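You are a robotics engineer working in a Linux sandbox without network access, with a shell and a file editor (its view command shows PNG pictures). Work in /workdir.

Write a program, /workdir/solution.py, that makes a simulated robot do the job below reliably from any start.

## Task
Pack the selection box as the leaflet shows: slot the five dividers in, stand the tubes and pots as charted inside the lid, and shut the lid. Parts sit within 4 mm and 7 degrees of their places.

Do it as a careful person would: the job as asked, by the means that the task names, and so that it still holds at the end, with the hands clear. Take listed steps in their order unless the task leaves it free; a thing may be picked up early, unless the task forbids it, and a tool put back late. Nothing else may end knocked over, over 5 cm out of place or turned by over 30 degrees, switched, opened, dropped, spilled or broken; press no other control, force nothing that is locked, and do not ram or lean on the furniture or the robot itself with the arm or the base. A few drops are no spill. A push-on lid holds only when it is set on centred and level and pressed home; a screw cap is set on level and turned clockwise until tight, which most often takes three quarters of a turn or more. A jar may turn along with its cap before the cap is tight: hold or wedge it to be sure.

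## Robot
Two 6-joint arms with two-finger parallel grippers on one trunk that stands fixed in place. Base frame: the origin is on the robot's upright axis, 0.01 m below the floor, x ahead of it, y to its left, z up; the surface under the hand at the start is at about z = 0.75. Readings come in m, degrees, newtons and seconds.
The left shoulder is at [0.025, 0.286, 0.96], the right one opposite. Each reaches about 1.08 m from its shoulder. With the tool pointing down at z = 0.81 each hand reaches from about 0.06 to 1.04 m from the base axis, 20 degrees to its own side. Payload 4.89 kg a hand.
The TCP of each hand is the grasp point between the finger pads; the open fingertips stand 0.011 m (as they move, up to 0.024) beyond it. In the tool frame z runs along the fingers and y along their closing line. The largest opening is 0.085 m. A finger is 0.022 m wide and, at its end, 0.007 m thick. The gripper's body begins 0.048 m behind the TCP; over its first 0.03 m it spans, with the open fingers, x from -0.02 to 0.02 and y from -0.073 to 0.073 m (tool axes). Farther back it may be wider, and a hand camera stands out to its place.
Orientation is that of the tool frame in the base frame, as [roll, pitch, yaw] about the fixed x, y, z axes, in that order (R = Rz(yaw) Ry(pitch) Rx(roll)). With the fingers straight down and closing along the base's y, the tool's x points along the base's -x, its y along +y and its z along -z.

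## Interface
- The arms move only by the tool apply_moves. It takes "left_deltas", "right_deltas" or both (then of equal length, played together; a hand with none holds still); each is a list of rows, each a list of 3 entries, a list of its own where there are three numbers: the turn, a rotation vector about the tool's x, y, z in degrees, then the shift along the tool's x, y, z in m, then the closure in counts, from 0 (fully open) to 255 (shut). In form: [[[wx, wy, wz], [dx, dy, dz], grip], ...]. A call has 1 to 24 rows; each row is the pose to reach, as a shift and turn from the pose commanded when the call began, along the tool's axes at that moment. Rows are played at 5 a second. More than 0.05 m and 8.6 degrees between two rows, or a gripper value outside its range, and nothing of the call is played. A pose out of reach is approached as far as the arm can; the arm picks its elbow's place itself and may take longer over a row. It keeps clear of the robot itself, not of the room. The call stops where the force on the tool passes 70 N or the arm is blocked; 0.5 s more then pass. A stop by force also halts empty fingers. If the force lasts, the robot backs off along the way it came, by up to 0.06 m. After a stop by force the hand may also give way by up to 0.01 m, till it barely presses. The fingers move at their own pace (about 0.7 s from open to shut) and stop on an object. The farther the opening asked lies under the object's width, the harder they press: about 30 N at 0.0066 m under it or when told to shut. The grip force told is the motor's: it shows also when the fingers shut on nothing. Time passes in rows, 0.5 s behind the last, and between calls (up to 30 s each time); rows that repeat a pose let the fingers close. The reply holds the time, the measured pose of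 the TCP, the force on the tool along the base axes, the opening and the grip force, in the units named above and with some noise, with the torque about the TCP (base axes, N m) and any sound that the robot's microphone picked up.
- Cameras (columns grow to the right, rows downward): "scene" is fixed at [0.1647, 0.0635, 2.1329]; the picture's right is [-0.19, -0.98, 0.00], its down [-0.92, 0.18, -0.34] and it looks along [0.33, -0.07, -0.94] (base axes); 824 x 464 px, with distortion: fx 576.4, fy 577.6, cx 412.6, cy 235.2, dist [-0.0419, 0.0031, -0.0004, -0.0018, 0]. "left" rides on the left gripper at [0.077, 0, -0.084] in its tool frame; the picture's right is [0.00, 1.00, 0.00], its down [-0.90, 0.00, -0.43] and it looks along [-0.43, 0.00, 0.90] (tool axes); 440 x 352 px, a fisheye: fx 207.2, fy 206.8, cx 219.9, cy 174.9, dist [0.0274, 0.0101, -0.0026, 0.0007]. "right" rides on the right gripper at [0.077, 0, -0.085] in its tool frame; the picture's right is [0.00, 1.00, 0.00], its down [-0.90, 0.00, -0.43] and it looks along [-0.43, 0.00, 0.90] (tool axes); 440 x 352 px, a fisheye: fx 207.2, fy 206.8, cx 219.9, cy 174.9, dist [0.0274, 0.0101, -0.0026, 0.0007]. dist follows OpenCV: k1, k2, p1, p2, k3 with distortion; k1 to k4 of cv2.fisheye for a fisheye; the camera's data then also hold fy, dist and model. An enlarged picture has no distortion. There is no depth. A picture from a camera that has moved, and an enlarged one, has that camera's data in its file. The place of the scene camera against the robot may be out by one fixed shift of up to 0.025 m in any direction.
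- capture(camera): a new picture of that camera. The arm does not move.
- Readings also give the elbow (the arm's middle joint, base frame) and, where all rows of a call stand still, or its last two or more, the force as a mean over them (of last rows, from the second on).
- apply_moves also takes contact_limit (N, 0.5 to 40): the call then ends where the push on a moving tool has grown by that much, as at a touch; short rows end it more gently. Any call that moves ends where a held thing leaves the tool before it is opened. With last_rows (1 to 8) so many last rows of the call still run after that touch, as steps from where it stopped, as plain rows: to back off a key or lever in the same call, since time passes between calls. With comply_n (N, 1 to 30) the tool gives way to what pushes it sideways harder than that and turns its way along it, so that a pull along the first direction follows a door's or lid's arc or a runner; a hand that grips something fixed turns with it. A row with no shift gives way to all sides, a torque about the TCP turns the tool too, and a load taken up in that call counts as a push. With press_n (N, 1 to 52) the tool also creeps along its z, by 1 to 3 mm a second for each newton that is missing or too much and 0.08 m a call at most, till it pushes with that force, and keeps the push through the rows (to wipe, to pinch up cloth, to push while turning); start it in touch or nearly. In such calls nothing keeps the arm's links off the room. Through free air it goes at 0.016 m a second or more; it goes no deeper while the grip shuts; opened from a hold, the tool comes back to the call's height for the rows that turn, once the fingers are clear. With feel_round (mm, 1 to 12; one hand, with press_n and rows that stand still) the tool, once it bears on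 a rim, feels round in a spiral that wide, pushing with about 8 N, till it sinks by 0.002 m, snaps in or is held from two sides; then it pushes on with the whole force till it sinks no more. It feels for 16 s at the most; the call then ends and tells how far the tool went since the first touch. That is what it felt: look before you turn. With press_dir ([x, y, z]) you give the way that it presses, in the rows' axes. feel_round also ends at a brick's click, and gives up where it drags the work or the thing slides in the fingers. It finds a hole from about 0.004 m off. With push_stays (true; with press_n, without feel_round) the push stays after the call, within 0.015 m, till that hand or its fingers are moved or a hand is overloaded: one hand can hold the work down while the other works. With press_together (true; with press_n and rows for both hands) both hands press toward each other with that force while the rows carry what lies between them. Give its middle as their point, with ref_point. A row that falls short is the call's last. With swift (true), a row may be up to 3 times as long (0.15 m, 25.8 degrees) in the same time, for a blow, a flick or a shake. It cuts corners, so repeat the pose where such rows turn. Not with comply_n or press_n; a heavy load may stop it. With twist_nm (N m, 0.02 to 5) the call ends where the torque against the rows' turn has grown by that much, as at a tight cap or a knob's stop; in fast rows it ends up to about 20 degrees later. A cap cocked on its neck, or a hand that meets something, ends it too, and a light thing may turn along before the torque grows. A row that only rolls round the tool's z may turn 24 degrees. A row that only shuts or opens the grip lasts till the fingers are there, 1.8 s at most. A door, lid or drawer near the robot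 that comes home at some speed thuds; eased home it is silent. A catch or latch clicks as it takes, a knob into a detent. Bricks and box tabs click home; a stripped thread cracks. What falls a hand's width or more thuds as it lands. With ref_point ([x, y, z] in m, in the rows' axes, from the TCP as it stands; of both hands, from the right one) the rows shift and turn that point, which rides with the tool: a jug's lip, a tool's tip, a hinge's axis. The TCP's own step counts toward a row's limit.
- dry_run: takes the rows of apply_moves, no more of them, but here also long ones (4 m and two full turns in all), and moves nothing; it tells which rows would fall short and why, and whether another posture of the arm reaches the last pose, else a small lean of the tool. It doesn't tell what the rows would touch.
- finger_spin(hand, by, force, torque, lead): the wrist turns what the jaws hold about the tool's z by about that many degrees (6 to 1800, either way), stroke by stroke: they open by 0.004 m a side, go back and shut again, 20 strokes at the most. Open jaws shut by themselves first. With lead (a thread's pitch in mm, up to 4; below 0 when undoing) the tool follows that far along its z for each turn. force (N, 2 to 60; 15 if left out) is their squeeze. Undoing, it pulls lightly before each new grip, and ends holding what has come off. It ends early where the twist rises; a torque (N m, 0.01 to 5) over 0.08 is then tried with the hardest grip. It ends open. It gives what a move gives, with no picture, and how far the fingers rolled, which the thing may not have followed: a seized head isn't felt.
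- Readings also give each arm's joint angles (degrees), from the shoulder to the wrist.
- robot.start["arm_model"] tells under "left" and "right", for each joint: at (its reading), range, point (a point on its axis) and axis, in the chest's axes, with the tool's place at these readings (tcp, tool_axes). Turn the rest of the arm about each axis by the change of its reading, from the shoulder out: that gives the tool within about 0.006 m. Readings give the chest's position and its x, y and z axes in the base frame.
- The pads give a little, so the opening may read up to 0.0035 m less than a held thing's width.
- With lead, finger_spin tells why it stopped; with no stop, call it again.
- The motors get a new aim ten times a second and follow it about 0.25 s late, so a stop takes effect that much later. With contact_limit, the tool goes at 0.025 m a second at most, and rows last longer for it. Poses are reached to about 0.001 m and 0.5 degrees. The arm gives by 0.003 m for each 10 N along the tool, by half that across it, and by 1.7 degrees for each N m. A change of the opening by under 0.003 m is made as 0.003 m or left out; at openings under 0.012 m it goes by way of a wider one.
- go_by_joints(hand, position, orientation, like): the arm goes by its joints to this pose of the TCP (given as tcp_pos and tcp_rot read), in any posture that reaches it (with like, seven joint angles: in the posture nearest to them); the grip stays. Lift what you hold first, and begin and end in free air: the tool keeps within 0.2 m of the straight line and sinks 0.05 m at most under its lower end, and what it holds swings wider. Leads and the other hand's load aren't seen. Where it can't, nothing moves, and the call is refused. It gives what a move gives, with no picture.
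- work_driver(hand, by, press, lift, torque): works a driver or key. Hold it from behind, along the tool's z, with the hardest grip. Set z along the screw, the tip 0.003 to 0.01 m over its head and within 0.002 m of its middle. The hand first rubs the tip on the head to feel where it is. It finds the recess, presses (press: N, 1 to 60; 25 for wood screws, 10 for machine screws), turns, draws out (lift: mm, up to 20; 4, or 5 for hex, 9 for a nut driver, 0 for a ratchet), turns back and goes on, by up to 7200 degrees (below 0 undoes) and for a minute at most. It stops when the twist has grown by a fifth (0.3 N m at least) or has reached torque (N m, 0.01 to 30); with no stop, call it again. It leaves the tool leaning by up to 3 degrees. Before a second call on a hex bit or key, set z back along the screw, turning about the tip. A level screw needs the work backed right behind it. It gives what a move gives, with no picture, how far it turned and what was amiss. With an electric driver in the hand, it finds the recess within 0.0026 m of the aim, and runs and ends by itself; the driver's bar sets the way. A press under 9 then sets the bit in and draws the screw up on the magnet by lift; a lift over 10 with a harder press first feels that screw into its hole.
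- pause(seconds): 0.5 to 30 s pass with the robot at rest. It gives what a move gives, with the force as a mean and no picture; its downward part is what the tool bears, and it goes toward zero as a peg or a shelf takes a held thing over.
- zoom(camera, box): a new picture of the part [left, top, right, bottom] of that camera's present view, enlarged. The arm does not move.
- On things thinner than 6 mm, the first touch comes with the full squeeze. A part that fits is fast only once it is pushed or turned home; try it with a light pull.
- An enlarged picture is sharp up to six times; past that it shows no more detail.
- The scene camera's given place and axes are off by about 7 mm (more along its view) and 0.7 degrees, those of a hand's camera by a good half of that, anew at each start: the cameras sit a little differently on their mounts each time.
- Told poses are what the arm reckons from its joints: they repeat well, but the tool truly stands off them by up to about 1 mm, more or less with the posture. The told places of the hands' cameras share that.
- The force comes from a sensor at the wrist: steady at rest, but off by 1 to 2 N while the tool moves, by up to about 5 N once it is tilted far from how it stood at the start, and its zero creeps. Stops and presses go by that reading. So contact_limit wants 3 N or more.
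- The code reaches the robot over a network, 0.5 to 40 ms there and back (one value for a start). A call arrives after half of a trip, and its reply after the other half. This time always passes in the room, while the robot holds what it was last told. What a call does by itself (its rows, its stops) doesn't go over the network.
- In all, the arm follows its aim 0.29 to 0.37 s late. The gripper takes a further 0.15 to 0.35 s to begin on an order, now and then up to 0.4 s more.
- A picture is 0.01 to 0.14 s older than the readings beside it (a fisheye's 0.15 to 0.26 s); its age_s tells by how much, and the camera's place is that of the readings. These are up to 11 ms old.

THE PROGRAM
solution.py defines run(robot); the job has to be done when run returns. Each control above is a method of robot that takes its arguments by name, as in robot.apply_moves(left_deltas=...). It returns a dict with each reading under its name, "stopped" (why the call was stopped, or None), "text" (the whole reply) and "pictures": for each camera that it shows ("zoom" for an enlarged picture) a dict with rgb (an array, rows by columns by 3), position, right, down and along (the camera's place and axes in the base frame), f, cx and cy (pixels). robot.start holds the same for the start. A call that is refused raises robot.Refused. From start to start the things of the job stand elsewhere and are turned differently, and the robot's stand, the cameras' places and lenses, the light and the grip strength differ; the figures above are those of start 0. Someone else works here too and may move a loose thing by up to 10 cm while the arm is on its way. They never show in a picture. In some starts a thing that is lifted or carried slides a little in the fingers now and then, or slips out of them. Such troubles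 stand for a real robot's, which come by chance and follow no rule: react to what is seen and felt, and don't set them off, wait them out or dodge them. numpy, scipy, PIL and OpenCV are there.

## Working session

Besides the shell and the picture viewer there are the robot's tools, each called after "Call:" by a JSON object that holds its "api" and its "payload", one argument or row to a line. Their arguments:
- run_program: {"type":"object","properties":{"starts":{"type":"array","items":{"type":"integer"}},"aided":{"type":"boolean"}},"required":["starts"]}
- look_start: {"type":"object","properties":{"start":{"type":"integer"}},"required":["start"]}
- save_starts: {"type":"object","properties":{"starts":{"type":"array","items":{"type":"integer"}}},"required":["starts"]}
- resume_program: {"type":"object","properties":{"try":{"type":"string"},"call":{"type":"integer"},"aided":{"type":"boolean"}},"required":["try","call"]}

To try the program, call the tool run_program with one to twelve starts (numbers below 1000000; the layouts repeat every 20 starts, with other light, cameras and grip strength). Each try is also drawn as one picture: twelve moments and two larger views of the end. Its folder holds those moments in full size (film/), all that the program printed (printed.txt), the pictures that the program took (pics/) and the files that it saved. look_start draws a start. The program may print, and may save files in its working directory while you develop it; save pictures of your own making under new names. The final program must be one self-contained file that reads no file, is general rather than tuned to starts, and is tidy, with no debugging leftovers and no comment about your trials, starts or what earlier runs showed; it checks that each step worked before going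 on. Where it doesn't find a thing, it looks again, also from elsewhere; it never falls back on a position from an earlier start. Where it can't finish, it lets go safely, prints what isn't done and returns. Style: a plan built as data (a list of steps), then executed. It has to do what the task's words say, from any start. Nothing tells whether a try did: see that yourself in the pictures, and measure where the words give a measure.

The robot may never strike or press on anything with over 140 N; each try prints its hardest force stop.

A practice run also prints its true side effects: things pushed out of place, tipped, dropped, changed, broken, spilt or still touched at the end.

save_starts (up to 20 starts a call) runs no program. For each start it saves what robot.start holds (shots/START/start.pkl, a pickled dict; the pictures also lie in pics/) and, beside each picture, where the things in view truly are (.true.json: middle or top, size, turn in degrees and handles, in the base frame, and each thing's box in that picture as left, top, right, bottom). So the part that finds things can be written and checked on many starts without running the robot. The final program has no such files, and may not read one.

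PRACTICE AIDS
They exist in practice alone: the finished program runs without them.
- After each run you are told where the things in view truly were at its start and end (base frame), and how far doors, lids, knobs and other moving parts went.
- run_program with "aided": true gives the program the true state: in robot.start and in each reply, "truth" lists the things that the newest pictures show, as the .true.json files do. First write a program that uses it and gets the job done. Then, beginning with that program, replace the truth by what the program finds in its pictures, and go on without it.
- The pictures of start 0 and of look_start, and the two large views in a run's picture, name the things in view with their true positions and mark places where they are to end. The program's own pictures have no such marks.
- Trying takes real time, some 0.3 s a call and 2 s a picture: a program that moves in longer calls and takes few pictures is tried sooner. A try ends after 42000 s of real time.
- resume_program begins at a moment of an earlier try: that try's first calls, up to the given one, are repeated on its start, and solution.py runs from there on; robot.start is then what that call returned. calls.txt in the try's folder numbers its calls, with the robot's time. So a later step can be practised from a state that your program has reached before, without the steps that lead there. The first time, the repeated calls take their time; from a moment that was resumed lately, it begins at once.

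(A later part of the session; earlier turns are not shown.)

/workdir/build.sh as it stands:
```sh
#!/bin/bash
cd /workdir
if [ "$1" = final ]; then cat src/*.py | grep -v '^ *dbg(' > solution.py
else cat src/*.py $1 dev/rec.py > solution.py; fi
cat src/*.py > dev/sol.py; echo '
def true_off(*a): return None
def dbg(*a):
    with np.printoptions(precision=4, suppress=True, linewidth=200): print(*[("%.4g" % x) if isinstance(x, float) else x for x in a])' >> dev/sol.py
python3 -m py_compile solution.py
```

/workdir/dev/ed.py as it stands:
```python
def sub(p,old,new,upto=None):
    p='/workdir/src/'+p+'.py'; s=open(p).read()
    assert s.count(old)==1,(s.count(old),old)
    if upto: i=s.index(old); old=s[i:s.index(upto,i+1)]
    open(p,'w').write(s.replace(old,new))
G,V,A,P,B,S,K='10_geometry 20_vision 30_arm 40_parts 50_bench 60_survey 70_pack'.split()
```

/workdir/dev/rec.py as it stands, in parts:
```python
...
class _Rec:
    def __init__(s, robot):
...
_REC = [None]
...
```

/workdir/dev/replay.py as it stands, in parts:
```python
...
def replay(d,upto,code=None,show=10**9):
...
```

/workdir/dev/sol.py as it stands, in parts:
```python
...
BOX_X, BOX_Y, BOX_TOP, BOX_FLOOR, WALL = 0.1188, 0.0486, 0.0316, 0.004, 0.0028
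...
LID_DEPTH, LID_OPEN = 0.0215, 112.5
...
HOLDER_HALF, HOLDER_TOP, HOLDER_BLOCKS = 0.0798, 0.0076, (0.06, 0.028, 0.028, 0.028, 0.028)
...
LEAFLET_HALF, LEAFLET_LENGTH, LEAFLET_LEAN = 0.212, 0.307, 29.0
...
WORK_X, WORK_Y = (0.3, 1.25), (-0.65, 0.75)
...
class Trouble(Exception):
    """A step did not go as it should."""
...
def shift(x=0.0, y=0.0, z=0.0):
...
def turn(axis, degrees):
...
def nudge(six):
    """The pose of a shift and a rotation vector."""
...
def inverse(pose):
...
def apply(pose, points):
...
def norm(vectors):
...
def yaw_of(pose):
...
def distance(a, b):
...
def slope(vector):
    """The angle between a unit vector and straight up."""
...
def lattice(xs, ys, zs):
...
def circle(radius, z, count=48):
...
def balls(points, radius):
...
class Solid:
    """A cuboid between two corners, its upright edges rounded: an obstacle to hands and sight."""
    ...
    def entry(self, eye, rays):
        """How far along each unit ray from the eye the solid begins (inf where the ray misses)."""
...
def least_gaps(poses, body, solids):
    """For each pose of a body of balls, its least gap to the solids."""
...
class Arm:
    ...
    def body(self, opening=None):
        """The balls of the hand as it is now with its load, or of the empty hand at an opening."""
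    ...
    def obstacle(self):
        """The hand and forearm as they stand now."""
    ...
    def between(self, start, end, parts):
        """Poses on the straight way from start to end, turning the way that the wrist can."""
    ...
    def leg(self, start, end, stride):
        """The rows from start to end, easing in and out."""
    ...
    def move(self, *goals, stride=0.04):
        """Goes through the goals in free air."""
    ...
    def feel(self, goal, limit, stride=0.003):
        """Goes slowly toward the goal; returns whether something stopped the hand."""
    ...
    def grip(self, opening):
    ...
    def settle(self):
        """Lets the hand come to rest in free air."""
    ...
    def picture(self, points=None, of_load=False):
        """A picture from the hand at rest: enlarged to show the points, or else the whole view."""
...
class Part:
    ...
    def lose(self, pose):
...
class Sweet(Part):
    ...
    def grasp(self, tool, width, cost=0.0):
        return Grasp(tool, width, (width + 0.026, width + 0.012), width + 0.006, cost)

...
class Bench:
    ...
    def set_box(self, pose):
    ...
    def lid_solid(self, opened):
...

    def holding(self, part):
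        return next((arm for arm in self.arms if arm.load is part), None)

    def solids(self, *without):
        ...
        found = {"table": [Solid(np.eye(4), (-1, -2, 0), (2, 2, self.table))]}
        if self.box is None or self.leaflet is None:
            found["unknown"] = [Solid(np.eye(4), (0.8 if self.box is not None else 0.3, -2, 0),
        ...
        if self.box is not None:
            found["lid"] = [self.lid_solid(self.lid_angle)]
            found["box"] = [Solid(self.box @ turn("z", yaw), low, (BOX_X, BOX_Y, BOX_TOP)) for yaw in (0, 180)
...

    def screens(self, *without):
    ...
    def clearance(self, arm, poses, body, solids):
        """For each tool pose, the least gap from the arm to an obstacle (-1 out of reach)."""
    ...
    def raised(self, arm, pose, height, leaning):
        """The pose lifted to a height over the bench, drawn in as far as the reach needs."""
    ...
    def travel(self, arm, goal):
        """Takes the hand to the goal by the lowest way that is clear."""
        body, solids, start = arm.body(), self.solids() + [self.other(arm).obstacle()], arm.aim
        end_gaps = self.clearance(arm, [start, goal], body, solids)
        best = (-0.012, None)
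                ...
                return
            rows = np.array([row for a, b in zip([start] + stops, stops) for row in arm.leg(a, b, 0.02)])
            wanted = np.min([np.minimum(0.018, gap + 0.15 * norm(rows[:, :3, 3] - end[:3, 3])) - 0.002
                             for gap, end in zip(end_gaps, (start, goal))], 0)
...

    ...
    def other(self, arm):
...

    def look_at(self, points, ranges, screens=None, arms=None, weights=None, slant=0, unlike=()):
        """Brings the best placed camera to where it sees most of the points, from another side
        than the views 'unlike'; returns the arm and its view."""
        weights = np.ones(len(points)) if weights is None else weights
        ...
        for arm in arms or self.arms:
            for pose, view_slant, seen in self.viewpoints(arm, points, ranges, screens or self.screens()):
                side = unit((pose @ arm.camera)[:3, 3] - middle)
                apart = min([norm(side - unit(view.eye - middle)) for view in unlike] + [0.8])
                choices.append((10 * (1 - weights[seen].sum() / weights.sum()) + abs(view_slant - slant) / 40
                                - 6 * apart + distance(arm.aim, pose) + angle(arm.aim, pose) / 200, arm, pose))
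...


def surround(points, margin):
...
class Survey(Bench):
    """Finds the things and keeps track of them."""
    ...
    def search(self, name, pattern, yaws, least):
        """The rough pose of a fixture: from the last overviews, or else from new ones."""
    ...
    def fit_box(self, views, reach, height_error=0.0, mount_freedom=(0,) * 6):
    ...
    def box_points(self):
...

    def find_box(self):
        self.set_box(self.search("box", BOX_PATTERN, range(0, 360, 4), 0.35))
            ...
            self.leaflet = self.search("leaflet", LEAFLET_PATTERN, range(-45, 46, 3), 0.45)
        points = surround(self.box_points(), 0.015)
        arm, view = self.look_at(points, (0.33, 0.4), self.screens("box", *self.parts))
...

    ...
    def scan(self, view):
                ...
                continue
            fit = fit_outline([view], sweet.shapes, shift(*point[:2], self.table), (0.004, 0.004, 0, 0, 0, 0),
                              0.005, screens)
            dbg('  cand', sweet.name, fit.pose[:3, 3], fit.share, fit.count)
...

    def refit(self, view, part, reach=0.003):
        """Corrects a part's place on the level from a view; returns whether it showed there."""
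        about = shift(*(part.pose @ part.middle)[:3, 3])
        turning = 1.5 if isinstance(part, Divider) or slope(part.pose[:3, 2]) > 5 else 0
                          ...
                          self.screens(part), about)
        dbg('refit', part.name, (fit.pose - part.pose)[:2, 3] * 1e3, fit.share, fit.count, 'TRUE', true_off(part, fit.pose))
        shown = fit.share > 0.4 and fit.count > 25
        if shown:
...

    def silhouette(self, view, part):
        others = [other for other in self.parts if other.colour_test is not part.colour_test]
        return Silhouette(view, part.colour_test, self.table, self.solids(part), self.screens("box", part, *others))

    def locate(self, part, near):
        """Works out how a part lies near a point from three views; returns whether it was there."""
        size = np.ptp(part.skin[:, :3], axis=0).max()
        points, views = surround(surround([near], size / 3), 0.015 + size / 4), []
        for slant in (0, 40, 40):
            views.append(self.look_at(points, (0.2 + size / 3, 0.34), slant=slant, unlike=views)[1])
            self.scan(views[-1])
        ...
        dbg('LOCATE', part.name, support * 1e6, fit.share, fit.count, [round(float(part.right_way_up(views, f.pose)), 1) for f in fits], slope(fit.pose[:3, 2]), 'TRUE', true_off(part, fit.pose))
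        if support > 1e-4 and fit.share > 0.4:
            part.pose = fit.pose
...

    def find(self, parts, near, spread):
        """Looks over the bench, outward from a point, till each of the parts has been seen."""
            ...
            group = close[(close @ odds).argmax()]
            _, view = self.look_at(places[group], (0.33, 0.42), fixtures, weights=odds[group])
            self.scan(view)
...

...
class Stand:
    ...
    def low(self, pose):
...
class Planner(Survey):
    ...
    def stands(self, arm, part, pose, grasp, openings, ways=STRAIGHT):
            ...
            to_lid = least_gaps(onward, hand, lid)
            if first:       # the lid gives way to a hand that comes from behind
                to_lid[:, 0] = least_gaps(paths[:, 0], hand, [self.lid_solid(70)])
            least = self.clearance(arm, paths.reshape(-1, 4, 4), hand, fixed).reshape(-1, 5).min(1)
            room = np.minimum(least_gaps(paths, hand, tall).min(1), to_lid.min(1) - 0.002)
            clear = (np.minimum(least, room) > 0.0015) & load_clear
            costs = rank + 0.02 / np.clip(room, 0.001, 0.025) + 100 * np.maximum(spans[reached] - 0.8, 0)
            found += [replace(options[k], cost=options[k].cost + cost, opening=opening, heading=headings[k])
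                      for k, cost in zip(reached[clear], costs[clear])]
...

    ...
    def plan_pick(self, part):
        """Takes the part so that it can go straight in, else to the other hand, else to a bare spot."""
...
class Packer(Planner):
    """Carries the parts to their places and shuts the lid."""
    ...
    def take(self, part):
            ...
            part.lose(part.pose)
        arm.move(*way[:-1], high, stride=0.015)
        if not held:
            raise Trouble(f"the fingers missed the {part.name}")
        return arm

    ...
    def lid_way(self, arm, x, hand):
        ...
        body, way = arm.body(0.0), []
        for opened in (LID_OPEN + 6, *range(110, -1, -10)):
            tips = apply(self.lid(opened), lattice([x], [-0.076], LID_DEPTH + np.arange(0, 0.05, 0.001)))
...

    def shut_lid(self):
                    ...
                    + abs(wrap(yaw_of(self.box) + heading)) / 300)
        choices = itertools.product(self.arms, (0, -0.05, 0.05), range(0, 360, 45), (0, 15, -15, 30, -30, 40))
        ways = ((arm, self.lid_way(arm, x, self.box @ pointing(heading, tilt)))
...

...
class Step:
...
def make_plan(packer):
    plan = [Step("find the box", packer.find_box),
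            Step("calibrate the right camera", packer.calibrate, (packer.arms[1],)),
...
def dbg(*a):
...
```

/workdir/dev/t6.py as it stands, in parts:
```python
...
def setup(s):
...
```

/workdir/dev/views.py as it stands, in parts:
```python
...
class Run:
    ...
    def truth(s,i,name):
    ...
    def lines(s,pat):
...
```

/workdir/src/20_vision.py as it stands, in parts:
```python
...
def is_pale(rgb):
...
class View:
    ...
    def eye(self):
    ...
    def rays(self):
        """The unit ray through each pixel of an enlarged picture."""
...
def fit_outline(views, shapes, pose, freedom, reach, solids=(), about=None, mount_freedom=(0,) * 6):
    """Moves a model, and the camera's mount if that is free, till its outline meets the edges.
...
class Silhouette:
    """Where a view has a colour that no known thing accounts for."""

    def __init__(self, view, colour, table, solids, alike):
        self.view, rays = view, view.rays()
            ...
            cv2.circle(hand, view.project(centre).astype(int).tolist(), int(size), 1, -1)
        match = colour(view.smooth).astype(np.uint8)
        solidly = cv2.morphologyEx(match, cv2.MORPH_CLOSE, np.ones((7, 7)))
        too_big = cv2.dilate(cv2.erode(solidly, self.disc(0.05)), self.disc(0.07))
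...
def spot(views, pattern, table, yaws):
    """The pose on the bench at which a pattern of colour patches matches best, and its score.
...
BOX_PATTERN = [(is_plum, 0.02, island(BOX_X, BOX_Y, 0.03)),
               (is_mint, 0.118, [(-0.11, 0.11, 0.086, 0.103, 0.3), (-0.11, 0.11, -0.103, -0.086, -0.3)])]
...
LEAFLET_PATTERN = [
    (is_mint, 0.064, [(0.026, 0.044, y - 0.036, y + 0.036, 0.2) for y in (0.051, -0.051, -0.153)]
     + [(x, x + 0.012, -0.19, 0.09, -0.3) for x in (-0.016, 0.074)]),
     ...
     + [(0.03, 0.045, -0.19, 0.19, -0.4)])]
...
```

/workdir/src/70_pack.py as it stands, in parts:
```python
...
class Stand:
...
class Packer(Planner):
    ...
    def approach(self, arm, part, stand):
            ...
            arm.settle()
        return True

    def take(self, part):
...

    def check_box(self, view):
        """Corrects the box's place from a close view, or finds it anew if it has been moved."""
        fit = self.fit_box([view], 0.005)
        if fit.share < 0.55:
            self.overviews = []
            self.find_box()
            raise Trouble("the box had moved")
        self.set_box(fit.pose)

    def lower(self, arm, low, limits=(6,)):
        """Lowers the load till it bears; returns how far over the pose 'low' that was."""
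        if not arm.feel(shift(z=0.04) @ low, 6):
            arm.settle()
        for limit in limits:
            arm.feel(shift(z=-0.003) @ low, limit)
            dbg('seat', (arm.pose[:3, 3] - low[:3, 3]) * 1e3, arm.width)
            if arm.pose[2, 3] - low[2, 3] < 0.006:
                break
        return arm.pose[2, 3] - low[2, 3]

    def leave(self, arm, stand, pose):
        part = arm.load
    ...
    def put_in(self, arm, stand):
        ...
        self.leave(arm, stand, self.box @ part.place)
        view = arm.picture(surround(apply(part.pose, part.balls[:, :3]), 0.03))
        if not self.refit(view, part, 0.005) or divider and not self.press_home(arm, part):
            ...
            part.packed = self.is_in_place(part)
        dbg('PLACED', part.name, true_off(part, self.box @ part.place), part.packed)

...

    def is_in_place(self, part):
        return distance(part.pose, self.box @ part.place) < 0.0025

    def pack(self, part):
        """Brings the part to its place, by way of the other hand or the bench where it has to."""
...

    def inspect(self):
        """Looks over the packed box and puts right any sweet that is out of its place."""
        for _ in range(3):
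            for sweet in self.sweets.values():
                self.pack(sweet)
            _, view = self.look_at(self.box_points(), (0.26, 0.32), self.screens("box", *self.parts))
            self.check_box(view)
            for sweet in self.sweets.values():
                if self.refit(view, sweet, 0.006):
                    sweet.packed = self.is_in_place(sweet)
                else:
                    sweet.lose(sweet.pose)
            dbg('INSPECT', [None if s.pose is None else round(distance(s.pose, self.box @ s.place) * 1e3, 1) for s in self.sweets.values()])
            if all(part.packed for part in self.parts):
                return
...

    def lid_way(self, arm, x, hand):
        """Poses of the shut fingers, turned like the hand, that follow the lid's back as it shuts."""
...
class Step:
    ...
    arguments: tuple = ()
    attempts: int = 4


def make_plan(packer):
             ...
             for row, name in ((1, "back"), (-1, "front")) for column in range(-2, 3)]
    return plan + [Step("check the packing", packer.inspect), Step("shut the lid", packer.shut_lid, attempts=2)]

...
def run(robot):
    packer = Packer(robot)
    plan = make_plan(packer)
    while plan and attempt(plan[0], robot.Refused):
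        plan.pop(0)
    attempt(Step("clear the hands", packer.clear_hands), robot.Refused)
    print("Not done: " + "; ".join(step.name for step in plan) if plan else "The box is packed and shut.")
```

View /tmp/m.png

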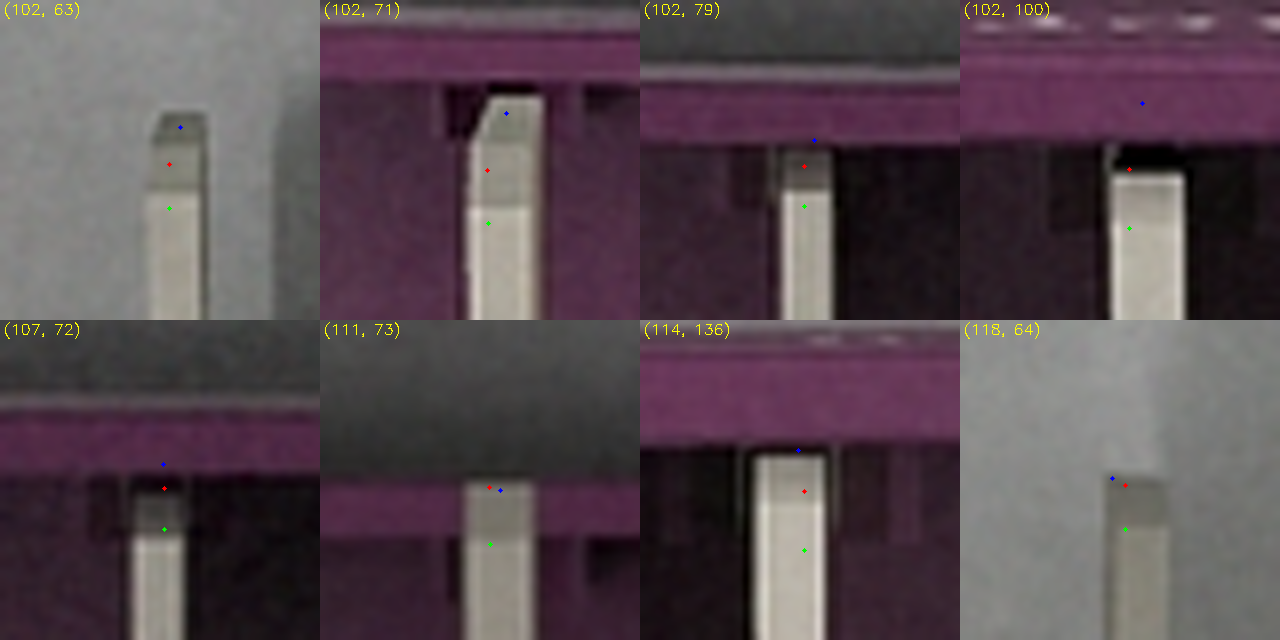

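```bash
cd /workdir && python3 - <<'E'
import sys; sys.path.insert(0,'dev')
from ed import *
# refit
sub(S,"        about = shift(*(part.pose @ part.middle)[:3, 3])",'''        about = shift(*(part.pose @ part.middle)[:3, 3]) @ turn("z", yaw_of(part.pose))
        freedom = np.array([reach, reach, 0, 0, 0, 1.5])
        if slope(part.pose[:3, 2]) < 5:     # a cap shows no turn, and a divider's edge hardly its ends
            freedom[0 if isinstance(part, Divider) else 5] = 0
        fit = fit_outline([view], part.shapes, part.pose, freedom, reach, self.screens(part), about)
''',"        dbg('refit'")
sub(S,"shown = fit.share > 0.4 and fit.count > 25","shown = fit.share > 0.33 and fit.count > 25")
# leaflet and box
sub(S,"    def find_box(self):",'''    def find_leaflet(self):
        yaws = range(-44, 45, 2)
        rough = self.search("leaflet", LEAFLET_PATTERN, yaws[::2], 0.45)
        points = apply(rough @ turn("y", LEAFLET_LEAN), lattice([0], np.linspace(-0.27, 0.27, 7), (-0.03, 0.1, 0.22)))
        _, view = self.look_at(points, (0.42, 0.5, 0.58), slant=30)
        pose, score = spot([view], LEAFLET_PATTERN, self.table, yaws)
        dbg('leaflet', pose[:2, 3], yaw_of(pose), score)
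        if score < 0.45:
            self.overviews = []
            raise Trouble("the leaflet is not where it seemed to be")
        self.leaflet = pose

    def find_box(self):
        self.set_box(self.search("box", BOX_PATTERN, range(0, 360, 4), 0.35))
        self.look_at_box()

    def look_at_box(self):
        """Corrects the box's place, if it is known to within some centimetres."""
''',"        points = surround(self.box_points(), 0.015)")
sub(B,'''        if self.box is None or self.leaflet is None:''','''        if self.box is None:
            found["unknown"] = [Solid(np.eye(4), (WORK_X[0], -2, 0), (2, 2, self.table + 0.27))]
        else:
''','''            found["lid"] =''')
sub(K,'''    plan = [Step("find the box", packer.find_box),''','''    plan = [Step("find the leaflet", packer.find_leaflet),
            Step("find the box", packer.find_box),''')
sub(B,"slant=0, unlike=()):","slant=0, unlike=(), over=0.0):")
sub(B,'''        than the views 'unlike'; returns the arm and its view."""''','''        than the views 'unlike' and with the hand at least 'over' the bench; returns the arm and its view."""''')
sub(B,"screens or self.screens()):\n","screens or self.screens()):\n                if pose[2, 3] < self.table + over:\n                    continue\n")
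sub(S,"fixtures, weights=odds[group])","fixtures, weights=odds[group], over=0.2)")
# nudging
sub(K,'''            if first:       # the lid''','''            push = np.maximum(0.004 - to_lid[:, 0], 0)
            if first:       # the light box gives way to a hand that meets its lid from behind
                to_lid[:, 0] = np.where(push < 0.035, 0.05, 0)
''',"            least = self.clearance(arm, paths")
sub(K,"            costs = rank + 0.02 / np.clip(room, 0.001, 0.025) + 100 * np.maximum(spans[reached] - 0.8, 0)\n",
'''            costs = (rank + 0.02 / np.clip(room, 0.001, 0.025) + 500 * push
                     + 100 * np.maximum(spans[reached] - 0.8, 0))
''')
sub(K,'''            raise Trouble(f"the fingers missed the {part.name}")
''','''            raise Trouble(f"the fingers missed the {part.name}")
''')
sub(K,'''        arm.move(*way[:-1], high, stride=0.015)
''','''        arm.move(*way[:-1], high, stride=0.015)
        if norm(stand.aside[:2]) > 0.02:
            self.look_at_box()
''')
sub(P,"(width + 0.026, width + 0.012), width","(width + 0.026, width + 0.012, width + 0.006), width")
sub(K,"for opened in (LID_OPEN + 6, *range(110, -1, -10)):","for opened in (124, *range(110, -1, -10)):")
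E
./build.sh
sed -i "s/p.leaflet=p.search(\"leaflet\", LEAFLET_PATTERN, range(-45, 46, 3), 0.45)/p.leaflet=p.search('leaflet', LEAFLET_PATTERN, range(-45, 46, 3), 0.45)/" dev/t6.py
cat > dev/t7.py <<'E'
from t6 import *
np.set_printoptions(precision=1,suppress=True,linewidth=200)
for s,key,pos in ((18,('tube','purple'),(63,110)),(2,('pot','orange'),None),(7,('pot','orange'),None)):
    p,steps=setup(s); t=p.sweets[key]
    if s==18: t.pose=shift(*apply(p.box,(pos[0]/1e3,pos[1]/1e3+.003,0))); p.leaflet=shift(.955,.36,.74)@turn('z',12)
    if s==2: t.pose=shift(.767,-.003,p.table)
    for part,place in steps:
        if part is t: break
        part.pose=p.box@place
    a,g,st=p.plan_pick(t); low=inverse(p.box)@st.low(t.pose)
    print(s,apply(inverse(p.box),t.pose[:3,3])*1e3,a.name,st.cost,st.opening,yaw_of(low),slope(-low[:3,2]),low[:3,2],st.aside*1e3,'push',least_gaps([st.low(t.pose)],a.body(st.opening),[p.lid_solid(LID_OPEN)])*1e3)
E
python3 dev/t7.py
```

```text
18 [ 63. 113.   0.] left 9.51375573578114 0.041 97.00000000000001 15.999999999999995 [ 0.  -0.3 -1. ] [0. 0. 0.] push [4.8]
2 [83.6 99.9  0. ] left 9.197556624729893 0.059 -86.0 15.999999999999995 [ 0.  -0.3 -1. ] [24.1  6.5  2.5] push [-6.8]
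7 [ 51.8 121.1   0. ] left 5.794989318879831 0.059 -89.0 0.0 [-0.  0. -1.] [24.1  6.5  2.5] push [-2.3]
```

```bash
cd /workdir && cat > dev/ev.py <<'E'
import sys,pickle,re,numpy as np
for d in sys.argv[1:]:
    L=pickle.load(open(d+'/rec.pkl','rb')); log=open(d+'/log.txt').read().split('\n'); ev=[]; last={}
    for i,(n,k,r) in enumerate(L):
        for t in r.get('truth') or []:
            if t['name'] in('selection box','divider holder') and 'centre' in t:
                c=np.array(t['centre'])
                if t['name'] in last and np.linalg.norm(c-last[t['name']])>.0025: ev.append((i,'%s shifted %s in %s'%(t['name'],((c-last[t['name']])*1e3).round(),n+(' limit' if 'contact_limit' in k else ''))))
                last[t['name']]=c
    for l in log:
        m=re.match(r'\[(\d+)\] (.*)',l)
        if not m: continue
        i,l=int(m[1]),m[2]; v=[np.fromstring(x,sep=' ') for x in re.findall(r'\[([-\d. e]+)\]',l)]
        hit=re.match('FAIL|MOVED|LOCATE|HANDOVER|ASIDE|DROP|cpu|Trace',l)
        if l.startswith('PLACED'): hit='False' in l or (v and abs(v[0]).max()>2.2)
        if l.startswith('seat'): hit=abs(v[0][2])>4
        if l.startswith('pressed'): hit=abs(float(l.split()[1]))>1.5
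        if l.startswith('in_hand'): hit=abs(v[0]).max()>2.5 or abs(v[-1]).max()>2.2
        if l.startswith('gripped True'): hit=True
        if l.startswith('INSPECT'): hit='None' in l or max(eval(l[8:]))>2.2
        if hit: ev.append((i,l[:150]))
    print('==',d)
    for i,l in sorted(ev,key=lambda e:e[0]): print(' ',i,l)
E
python3 dev/ev.py runs/011_start1{02,03,07,14,18} | grep -v FAIL
```

```text
== runs/011_start102
  74 seat [ 0.0337  0.3571 20.1579] 0.0024
  159 seat [ 0.3478  0.5076 21.9342] 0.0024
  160 seat [0.7478 0.0076 4.0342] 0.0024
  319 selection box shifted [ 2. -3.  0.] in apply_moves
  358 INSPECT [0.2, 0.6, 2.5, 0.6, 0.9, 0.6, 1.5, 0.6, 1.5, 1.1]
  361 MOVED yellow tube
  362 cpu 100.8
== runs/011_start103
  155 HANDOVER left [0.82   0.01   0.8129] [-0.0299  0.      0.0382]
  377 cpu 27.51
== runs/011_start107
  117 PLACED short divider [-0.9  0.2  0. ] tilt 0 False
  161 PLACED short divider [-2.2  0.7  0. ] tilt 0 False
  205 PLACED short divider [-1.6  0.5  0. ] tilt 0 False
  441 cpu 30.12
== runs/011_start114
  131 seat [ 0.5323 -0.5768 17.326 ] 0.0024
  139 PLACED short divider [0.5 0.6 0.7] tilt 0 False
  199 in_hand short divider [ 0.5708  0.0442 -0.3511] 0.1967 0.9519 99 was [-0.3 -0.1  2.2] tilt 0 TRUE [-0.9 -0.2  2.5] tilt 0
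  213 MOVED green tube
  412 cpu 25.44
== runs/011_start118
  114 in_hand short divider [-0.159  0.305 -0.081] 0.4261 0.84 84 was [-0.2  0.7 -4.2] tilt 6 TRUE [-0.1  0.5 -4.1] tilt 6
  117 seat [-0.0758  0.335  15.9186] 0.0025
  118 seat [-0.0758  0.035  15.2186] 0.0025
  119 selection box shifted [0. 0. 3.] in apply_moves limit
  119 seat [-0.0758  0.135  14.2186] 0.0025
  120 selection box shifted [ 0.  0. -3.] in apply_moves
  141 selection box shifted [0. 6. 0.] in apply_moves
  147 PLACED short divider [-0.3  6.  -0.1] tilt 0 False
  218 selection box shifted [-32.   2.   0.] in apply_moves limit
  260 cpu 30.56
```

```bash
cd /workdir && cat > dev/calls.py <<'E'
import sys; from views import *
np.set_printoptions(precision=1,suppress=True,linewidth=200)
r=Run(sys.argv[1]); i0,i1=int(sys.argv[2]),int(sys.argv[3]); name=' '.join(sys.argv[4:])
j=i0
while not [t for t in r.truth(j,'selection box') if 'yaw' in t]: j-=1
b=[t for t in r.truth(j,'selection box') if 'yaw' in t][0]; box=shift(*b['centre'][:2],b['foot_top_z'][0])@turn('z',b['yaw']); side='left'
for i in range(i0,i1+1):
    n,k,q=r.L[i]
    side='left' if 'left_deltas' in k else 'right' if 'right_deltas' in k else side
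    if 'left_tcp_pos' in q:
        a=r.arms[side]; a.reading=q; P=inverse(box)@a.pose
        print(i,n[:5],side[0],len(k.get(side+'_deltas',[])),k.get('contact_limit',''),P[:3,3]*1e3,round(yaw_of(P)),round(slope(-P[:3,2])),np.array(q[side+'_ft_force']),q[side+'_gripper_width'],'STOP' if q.get('stopped') else '',*[apply(inverse(box),t['centre'])*1e3 for t in r.truth(i,'selection box')][:1],*['%s t%s y%s'%(apply(inverse(box),t['centre'])*1e3,t.get('tilt'),t.get('yaw')) for t in sorted(r.truth(i,name),key=lambda t:norm(t['centre']-a.pose[:3,3]))[:1] if name])
    for k,l in r.lines('.'):
        if k==i and '!' not in l and 'cand' not in l: print('    ',l[:140])
E
python3 dev/calls.py runs/011_start102 312 321 yellow pot; python3 dev/calls.py runs/011_start118 134 143 short divider
```

```text
312 apply r 4 6 [  1.  -21.9  95.6] -135 0 [ 0.2 -0.2 -0.2] 0.0319  [ 0.  0. 16.] [  0.7 -22.5  64. ] t1 y139.0
313 pause r 0  [  0.9 -22.   95.5] -135 0 [ 0.2 -0.5 -0.3] 0.0319  [ 0.  0. 16.] [  0.7 -22.5  64. ] t1 y139.0
314 apply r 15 6 [  0.6 -21.8  56.8] -135 0 [ 0.3 -0.2  2. ] 0.0319 STOP [ 0.  0. 16.] [  0.7 -22.5  25. ] t0 y139.0
     [314] seat [-0.0321  0.4363  0.765 ] 0.0319
315 apply r 2  [  1.7 -22.4  57. ] -135 0 [-0.2 -0.3  1.5] 0.0396  [ 0.  0. 16.] [  1.7 -22.7  25. ] t0 y139.0
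316 apply r 6  [  1.2 -22.3 106.4] -135 0 [-0.1  0.7  0.2] 0.0396  [ 0.  0. 16.] [  1.7 -22.7  25. ] t0 y139.0
317 pause r 0  [  1.2 -22.3 106.3] -135 0 [-0.2  0.9  0.1] 0.0396  [ 0.  0. 16.] [  1.7 -22.7  25. ] t0 y139.0
     [318] refit yellow pot [-0.1248 -0.9825] 0.6452 60 TRUE [0.6 0.4 0.2] tilt 0
     [318] PLACED yellow pot [1.5 0.1 0.2] tilt 0 True
     [318] PLAN green pot right 0.8 tilt 0 w 0.033 -2.79e-18 -30 0.059 [0. 0. 0.]
319 apply r 16  [290.1  89.7 103.1] -131 0 [ 0.6 -0.6  0.2] 0.0588  [ 3.3  1.4 16. ] [  3.8 -22.1  25. ] t0 y139.0
320 pause r 0  [290.1  89.6 103.1] -131 0 [ 0.3 -0.4  0.5] 0.0588  [ 3.3  1.4 16. ] [  3.8 -22.1  25. ] t0 y139.0
134 pause l 0  [23.7 21.6 91.5] -90 0 [ 1.  -0.1  0. ] 0.0025  [ 0.  0. 16.] [23.2 -0.2 69. ] t0 y8.0
     [135] fit_box [-0.3695  0.4674  0.    ] -0.2725 0.993 142
136 pause l 0  [23.7 21.6 91.4] -90 0 [0.8 0.2 0.1] 0.0025  [ 0.  0. 16.] [23.2 -0.2 69. ] t0 y8.0
     [137] in_hand short divider [-0.0192  0.5645 -0.0174] 0.1896 0.95 95 was [-0.4  0.6  0.5] tilt 0 TRUE [-0.4  0.1  0.5] tilt 0
138 apply l 4 6 [23.  22.3 80.7] -90 0 [ 0.3 -0.3  0.4] 0.0025  [ 0.  0. 16.] [23.2 -0.2 59. ] t0 y8.0
139 pause l 0  [23.  22.2 80.8] -90 0 [0.5 0.  0.2] 0.0025  [ 0.  0. 16.] [23.2 -0.2 59. ] t0 y8.0
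140 apply l 15 6 [23. 23. 40.] -90 0 [0.3 0.3 1.4] 0.0025 STOP [-1.   0.1 16. ] [22.3  0.9 18. ] t0 y8.0
     [140] seat [ 0.6196  0.3828 -1.0176] 0.0025
141 apply l 2  [23. 23. 40.] -90 0 [0.5 0.4 0.5] 0.0127  [-6.9  1.  16. ] [17.3  0.6 18. ] t0 y8.0
142 apply l 6  [22.9 22.8 90.1] -90 0 [ 0.5 -0.1  0.1] 0.0127  [-6.9  1.  16. ] [17.3  0.6 18. ] t0 y8.0
143 pause l 0  [22.9 22.7 89.9] -90 0 [ 0.6 -0.1 -0.4] 0.0127  [-6.9  1.  16. ] [17.3  0.6 18. ] t0 y8.0
```

```bash
cd /workdir && cat > dev/t7.py <<'E'
from views import *
np.set_printoptions(precision=1,suppress=True,linewidth=200)
r=Run('runs/011_start102'); b=r.truth(318,'selection box')[0]; p=Packer(r.robot); p.box=shift(*b['centre'][:2],b['foot_top_z'][0])@turn('z',b['yaw'])
a=r.arms['right']; a.reading=r.L[317][2]
rows=[a.pose@nudge(np.r_[d,w]) for w,d,g in r.L[319][1]['right_deltas']]
print(least_gaps(rows,a.body(.059),[p.lid_solid(112.5)])*1e3); print(np.array([apply(inverse(p.box),x[:3,3]) for x in rows]).T*1e3)
print(r.L[319][2]['text'][-300:]); print(r.truth(318,'selection box'),r.truth(319,'selection box'))
E
python3 dev/t7.py
```

```text
[50.  50.  50.  50.  46.9 34.1 21.4  9.9 19.8 50.  50.  50.  50.  50.  50.  50. ]
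[[  1.2   1.2   1.2  13.2  37.3  73.4 109.5 145.6 181.7 217.8 253.9 278.  290.  290.  290.  290. ]
 [-22.3 -22.3 -22.3 -17.7  -8.4   5.6  19.5  33.5  47.5  61.4  75.4  84.7  89.3  89.3  89.3  89.3]
 [107.3 108.3 109.3 109.3 109.3 109.3 109.3 109.3 109.3 109.3 109.3 109.3 109.3 107.2 105.1 103.1]]
th: 0.0588
right_finger_force: 0.0
right_joint angles: [5.9, 45.2, 0.0, 70.5, 115.5, 89.8, 35.7]
right_elbow: [0.3591, -0.3821, 1.2592]
right joints allow a turn about the tool's z of: [140.0, -210.0]
chest position: [0.0001, 0.0, 0.96]
chest axes: [[1.0, 0.0, 0.0], [0.0, 1.0, 0.0], [0.0, 0.0, 1.0]]
[{'name': 'selection box', 'centre': [0.653, 0.059, 0.76], 'size': [0.238, 0.097, 0.032], 'yaw': -79.0, 'tilt': 0, 'foot_top_z': [0.744, 0.776]}] [{'name': 'selection box', 'centre': [0.655, 0.056, 0.76], 'size': [0.238, 0.097, 0.032], 'yaw': -79.0, 'tilt': 0, 'foot_top_z': [0.744, 0.776]}]
```

```bash
cd /workdir && python3 - <<'E'
import sys; sys.path.insert(0,'dev')
from ed import *
sub(B,"        body, solids, start = arm.body(), self.solids() + [self.other(arm).obstacle()], arm.aim\n",
'''        body = arm.body() if arm.load else np.vstack([arm.body(), arm.body(arm.opening)])
        solids, start = self.solids() + [self.other(arm).obstacle()], arm.aim
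''')
sub(B,"arm.leg(a, b, 0.02)])","arm.leg(a, b, 0.015)])")
sub(B,"np.minimum(0.018, gap","np.minimum(0.024, gap")
sub(B,"    def holding(self, part):",'''    def ground(self, point):
        """The height of what a thing at that point would stand on."""
        for pose, halves, height in ((self.box, (BOX_X, BOX_Y), BOX_FLOOR), (self.holder, HOLDER_HALF, HOLDER_TOP)):
            if pose is not None and (abs(apply(inverse(pose), point)[:2]) < halves).all():
                return self.table + height
        return self.table

    def holding(self, part):''')
sub(S,'''            fit = fit_outline([view], sweet.shapes, shift(*point[:2], self.table), (0.004, 0.004, 0, 0, 0, 0),
                              0.005, screens)''','''            fit = fit_outline([view], sweet.shapes, shift(*point[:2], self.ground(point)),
                              (0.004, 0.004, 0, 0, 0, 0), 0.005, screens)''')
# silhouettes
sub(V,"    def __init__(self, view, colour, table, solids, alike):","    def __init__(self, view, match, table, solids, alike):")
sub(V,"        match = colour(view.smooth).astype(np.uint8)\n","        match = match.astype(np.uint8)\n")
sub(V,'"""Where a view has a colour that no known thing accounts for."""','"""Where a view matches a part\'s colour, but for the known solids that may look alike."""')
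sub(S,"    def silhouette(self",'''    def silhouette(self, view, part):
        match = part.colour_test(view.smooth)
        if isinstance(part, Divider):       # in the box and on the holder nothing else is pale
            for backdrop in (Solid(self.box, (0.004 - BOX_X, 0.004 - BOX_Y, 0.004), (BOX_X - 0.004, BOX_Y - 0.004, 0.028)),
                             Solid(self.holder, (-0.076, -0.076, 0.003), (0.076, 0.076, 0.005))):
                match |= is_pale(view.smooth) & np.isfinite(backdrop.entry(view.eye, view.rays()))
        others = [other for other in self.parts if other.colour_test is not part.colour_test]
        return Silhouette(view, match, self.table, self.solids(part), self.screens("box", part, *others))

''',"    def locate(self")
sub(S,'''                return True
        silhouettes =''','''                return
        part.pose = self.pose_in(views, part, near)

    def pose_in(self, views, part, near):
        """The pose near a point in which the views show the part, or None."""
        silhouettes =''')
sub(S,'''from three views; returns whether it was there."""''','''from three views, if it is there."""''')
sub(S,"        if support > 1e-4 and fit.share > 0.4:",'''        if support < 1e-4 or fit.share < 0.4:
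            return None
        if isinstance(part, Sweet):         # turned about its axis so that its x points up
            return fit.pose @ turn("z", math.degrees(math.atan2(fit.pose[2, 1], fit.pose[2, 0])))
        return fit.pose

''',"    def find(self")
sub(K,"    def lower(self",'''    def lower(self, arm, low, limits=(6,)):
        """Lowers the load till it bears, harder while it is far up; returns how far over 'low' it is."""
        if not arm.feel(shift(z=0.04) @ low, 6):
            arm.settle()
        for limit in limits:
            arm.feel(shift(z=-0.003) @ low, limit)
            dbg('seat', (arm.pose[:3, 3] - low[:3, 3]) * 1e3, arm.width)
            if arm.pose[2, 3] - low[2, 3] < 0.017:
                break
        return arm.pose[2, 3] - low[2, 3]

''',"    def leave(self")
sub(K,"        view = arm.picture(surround(apply(part.pose, part.balls[:, :3]), 0.03))",'''        self.verify(part, arm.picture(apply(self.box, BOX_SHAPE.corners)), 0.004 if divider else 0.0027)
        if divider and part.packed and not self.press_home(arm, part):
            part.lose(part.pose)
''',"        dbg('PLACED'")
sub(K,"    def is_in_place(self",'''    def verify(self, part, view, tolerance):
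        """Decides from a view of the box whether the part is in its place."""
        part.packed = True
        self.check_box(view)
        if self.refit(view, part, 0.005):
            part.packed = distance(part.pose, self.box @ part.place) < tolerance
        else:
            part.lose(part.pose)

''',"    def pack(self")
sub(K,"    def check_box(self",'''    def check_box(self, view):
        """Corrects the box's place from a close view, or finds it anew if it has been moved."""
        for reach in (0.005, 0.02):
            fit = self.fit_box([view], reach)
            if fit.share > 0.7:
                self.set_box(fit.pose)
                return
        self.overviews = []
        self.find_box()
        raise Trouble("the box had moved")

''',"    def lower(self")
sub(K,"    def inspect(self):",'''    def inspect(self):
        """Looks over the packed box and puts right any sweet that is out of its place."""
        _, view = self.look_at(self.box_points(), (0.26, 0.32), self.screens("box", *self.parts))
        for sweet in self.sweets.values():
            self.verify(sweet, view, 0.0027)
        dbg('INSPECT', [None if s.pose is None else round(distance(s.pose, self.box @ s.place) * 1e3, 1) for s in self.sweets.values()])
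        for sweet in self.sweets.values():
            if not sweet.packed:
                sweet.pose = self.box @ sweet.place
                arm, _ = self.look_at(apply(sweet.pose, circle(sweet.radius, sweet.height)), (0.22, 0.28))
                self.verify(sweet, arm.picture(apply(self.box, BOX_SHAPE.corners)), 0.003)
                self.pack(sweet)

''',"    def lid_way(self")
sub(K,"    attempts: int = 4\n","    attempts: int = 4\n    vital: bool = True      # whether the later steps depend on it\n")
sub(K,'''    return plan + [Step("check the packing", packer.inspect), Step("shut the lid", packer.shut_lid, attempts=2)]''',
'''    return plan + [Step("check the packing", packer.inspect, attempts=2, vital=False),
                   Step("shut the lid", packer.shut_lid, attempts=2)]''')
sub(K,"    plan = make_plan(packer)\n",'''    plan, undone = make_plan(packer), []
    for step in plan:
        if any(failed.vital for failed in undone) or not attempt(step, robot.Refused):
            undone.append(step)
    attempt(Step("clear the hands", packer.clear_hands), robot.Refused)
    print("Not done: " + "; ".join(step.name for step in undone) if undone else "The box is packed and shut.")
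#END
''',"    attempt(Step(\"clear")
s=open('src/70_pack.py').read(); open('src/70_pack.py','w').write(s[:s.index('#END')])
E
tail -12 src/70_pack.py
cat >> dev/rec.py <<'E'
_pi = Survey.pose_in
def _pose_in(s, views, part, near):
    n = len(_REC[0].log) - 1
    _pickle.dump(dict(views=[{k: (np.clip(x, 0, 255).astype(np.uint8) if k == 'rgb' else x) for k, x in v.__dict__.items() if k != 'smooth'} for v in views], part=s.parts.index(part), near=near, box=s.box, holder=s.holder, leaflet=s.leaflet, table=s.table, poses=[p.pose for p in s.parts], truth=[r[2].get('truth') for r in _REC[0].log[-12:] if r[2].get('pictures')]), open('locate%d.pkl' % n, 'wb'))
    return _pi(s, views, part, near)
Survey.pose_in = _pose_in
E
cat > dev/e5.py <<'E'


# dev: drops parts on purpose to exercise the recovery
_take = Packer.take; _seen = set(); _rng = [None]
def _dropping_take(s, part):
    arm = _take(s, part)
    if _rng[0] is None: _rng[0] = np.random.default_rng(int(abs(s.table) * 1e7) % 100000)
    if part not in _seen:
        _seen.add(part)
        if _rng[0].random() < (0.3 if isinstance(part, Divider) else 0.2):
            how = _rng[0].random()
            if how < 0.4:
                way = s.best_way_down(arm, [s.box @ part.place])
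                if way:
                    goal = way[0].high(s.box @ part.place); k = _rng[0].uniform(0.3, 1.0)
                    mid = arm.between(arm.aim, goal, [k])[0]
                    for h in (0.11, 0.15, 0.2, 0.25):
                        q = s.raised(arm, mid, h, False)
                        if s.clearance(arm, [q], arm.body(), s.solids())[0] > 0.015: break
                    s.travel(arm, q)
            else:
                arm.move(shift(*_rng[0].normal(size=2) * 0.004) @ arm.aim @ turn('y', _rng[0].normal() * 8))
            dbg('DROP', part.name, how, arm.pose[:3, 3])
            pose = arm.load_pose; arm.load = None; arm.grip(arm.width + 0.006); part.lose(pose); s.arms[0].settle()
            raise Trouble('dropped on purpose: ' + part.name)
    return arm
Packer.take = _dropping_take
E
./build.sh
```

```text
            dbg('FAIL', step.name, trouble)
    return False


def run(robot):
    packer = Packer(robot)
    plan, undone = make_plan(packer), []
    for step in plan:
        if any(failed.vital for failed in undone) or not attempt(step, robot.Refused):
            undone.append(step)
    attempt(Step("clear the hands", packer.clear_hands), robot.Refused)
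    print("Not done: " + "; ".join(step.name for step in undone) if undone else "The box is packed and shut.")
```

```bash
cd /workdir && python3 - <<'E'
import sys; sys.path.insert(0,'dev')
from ed import *
sub(K,'''out of its place."""
        _, view =''','''out of its place."""
        for sweet in self.sweets.values():
            self.pack(sweet)
        _, view =''')
sub(K,'''        choices = itertools.product(self.arms, (0, -0.05''','''        if any(part.pose is None or self.holding(part) or distance(part.pose, self.box @ part.place) > 0.008
               for part in self.parts):
            raise Trouble("not everything is in the box")
        choices = itertools.product(self.arms, (0, -0.05''')
E
./build.sh
```

```text
(no output)
```

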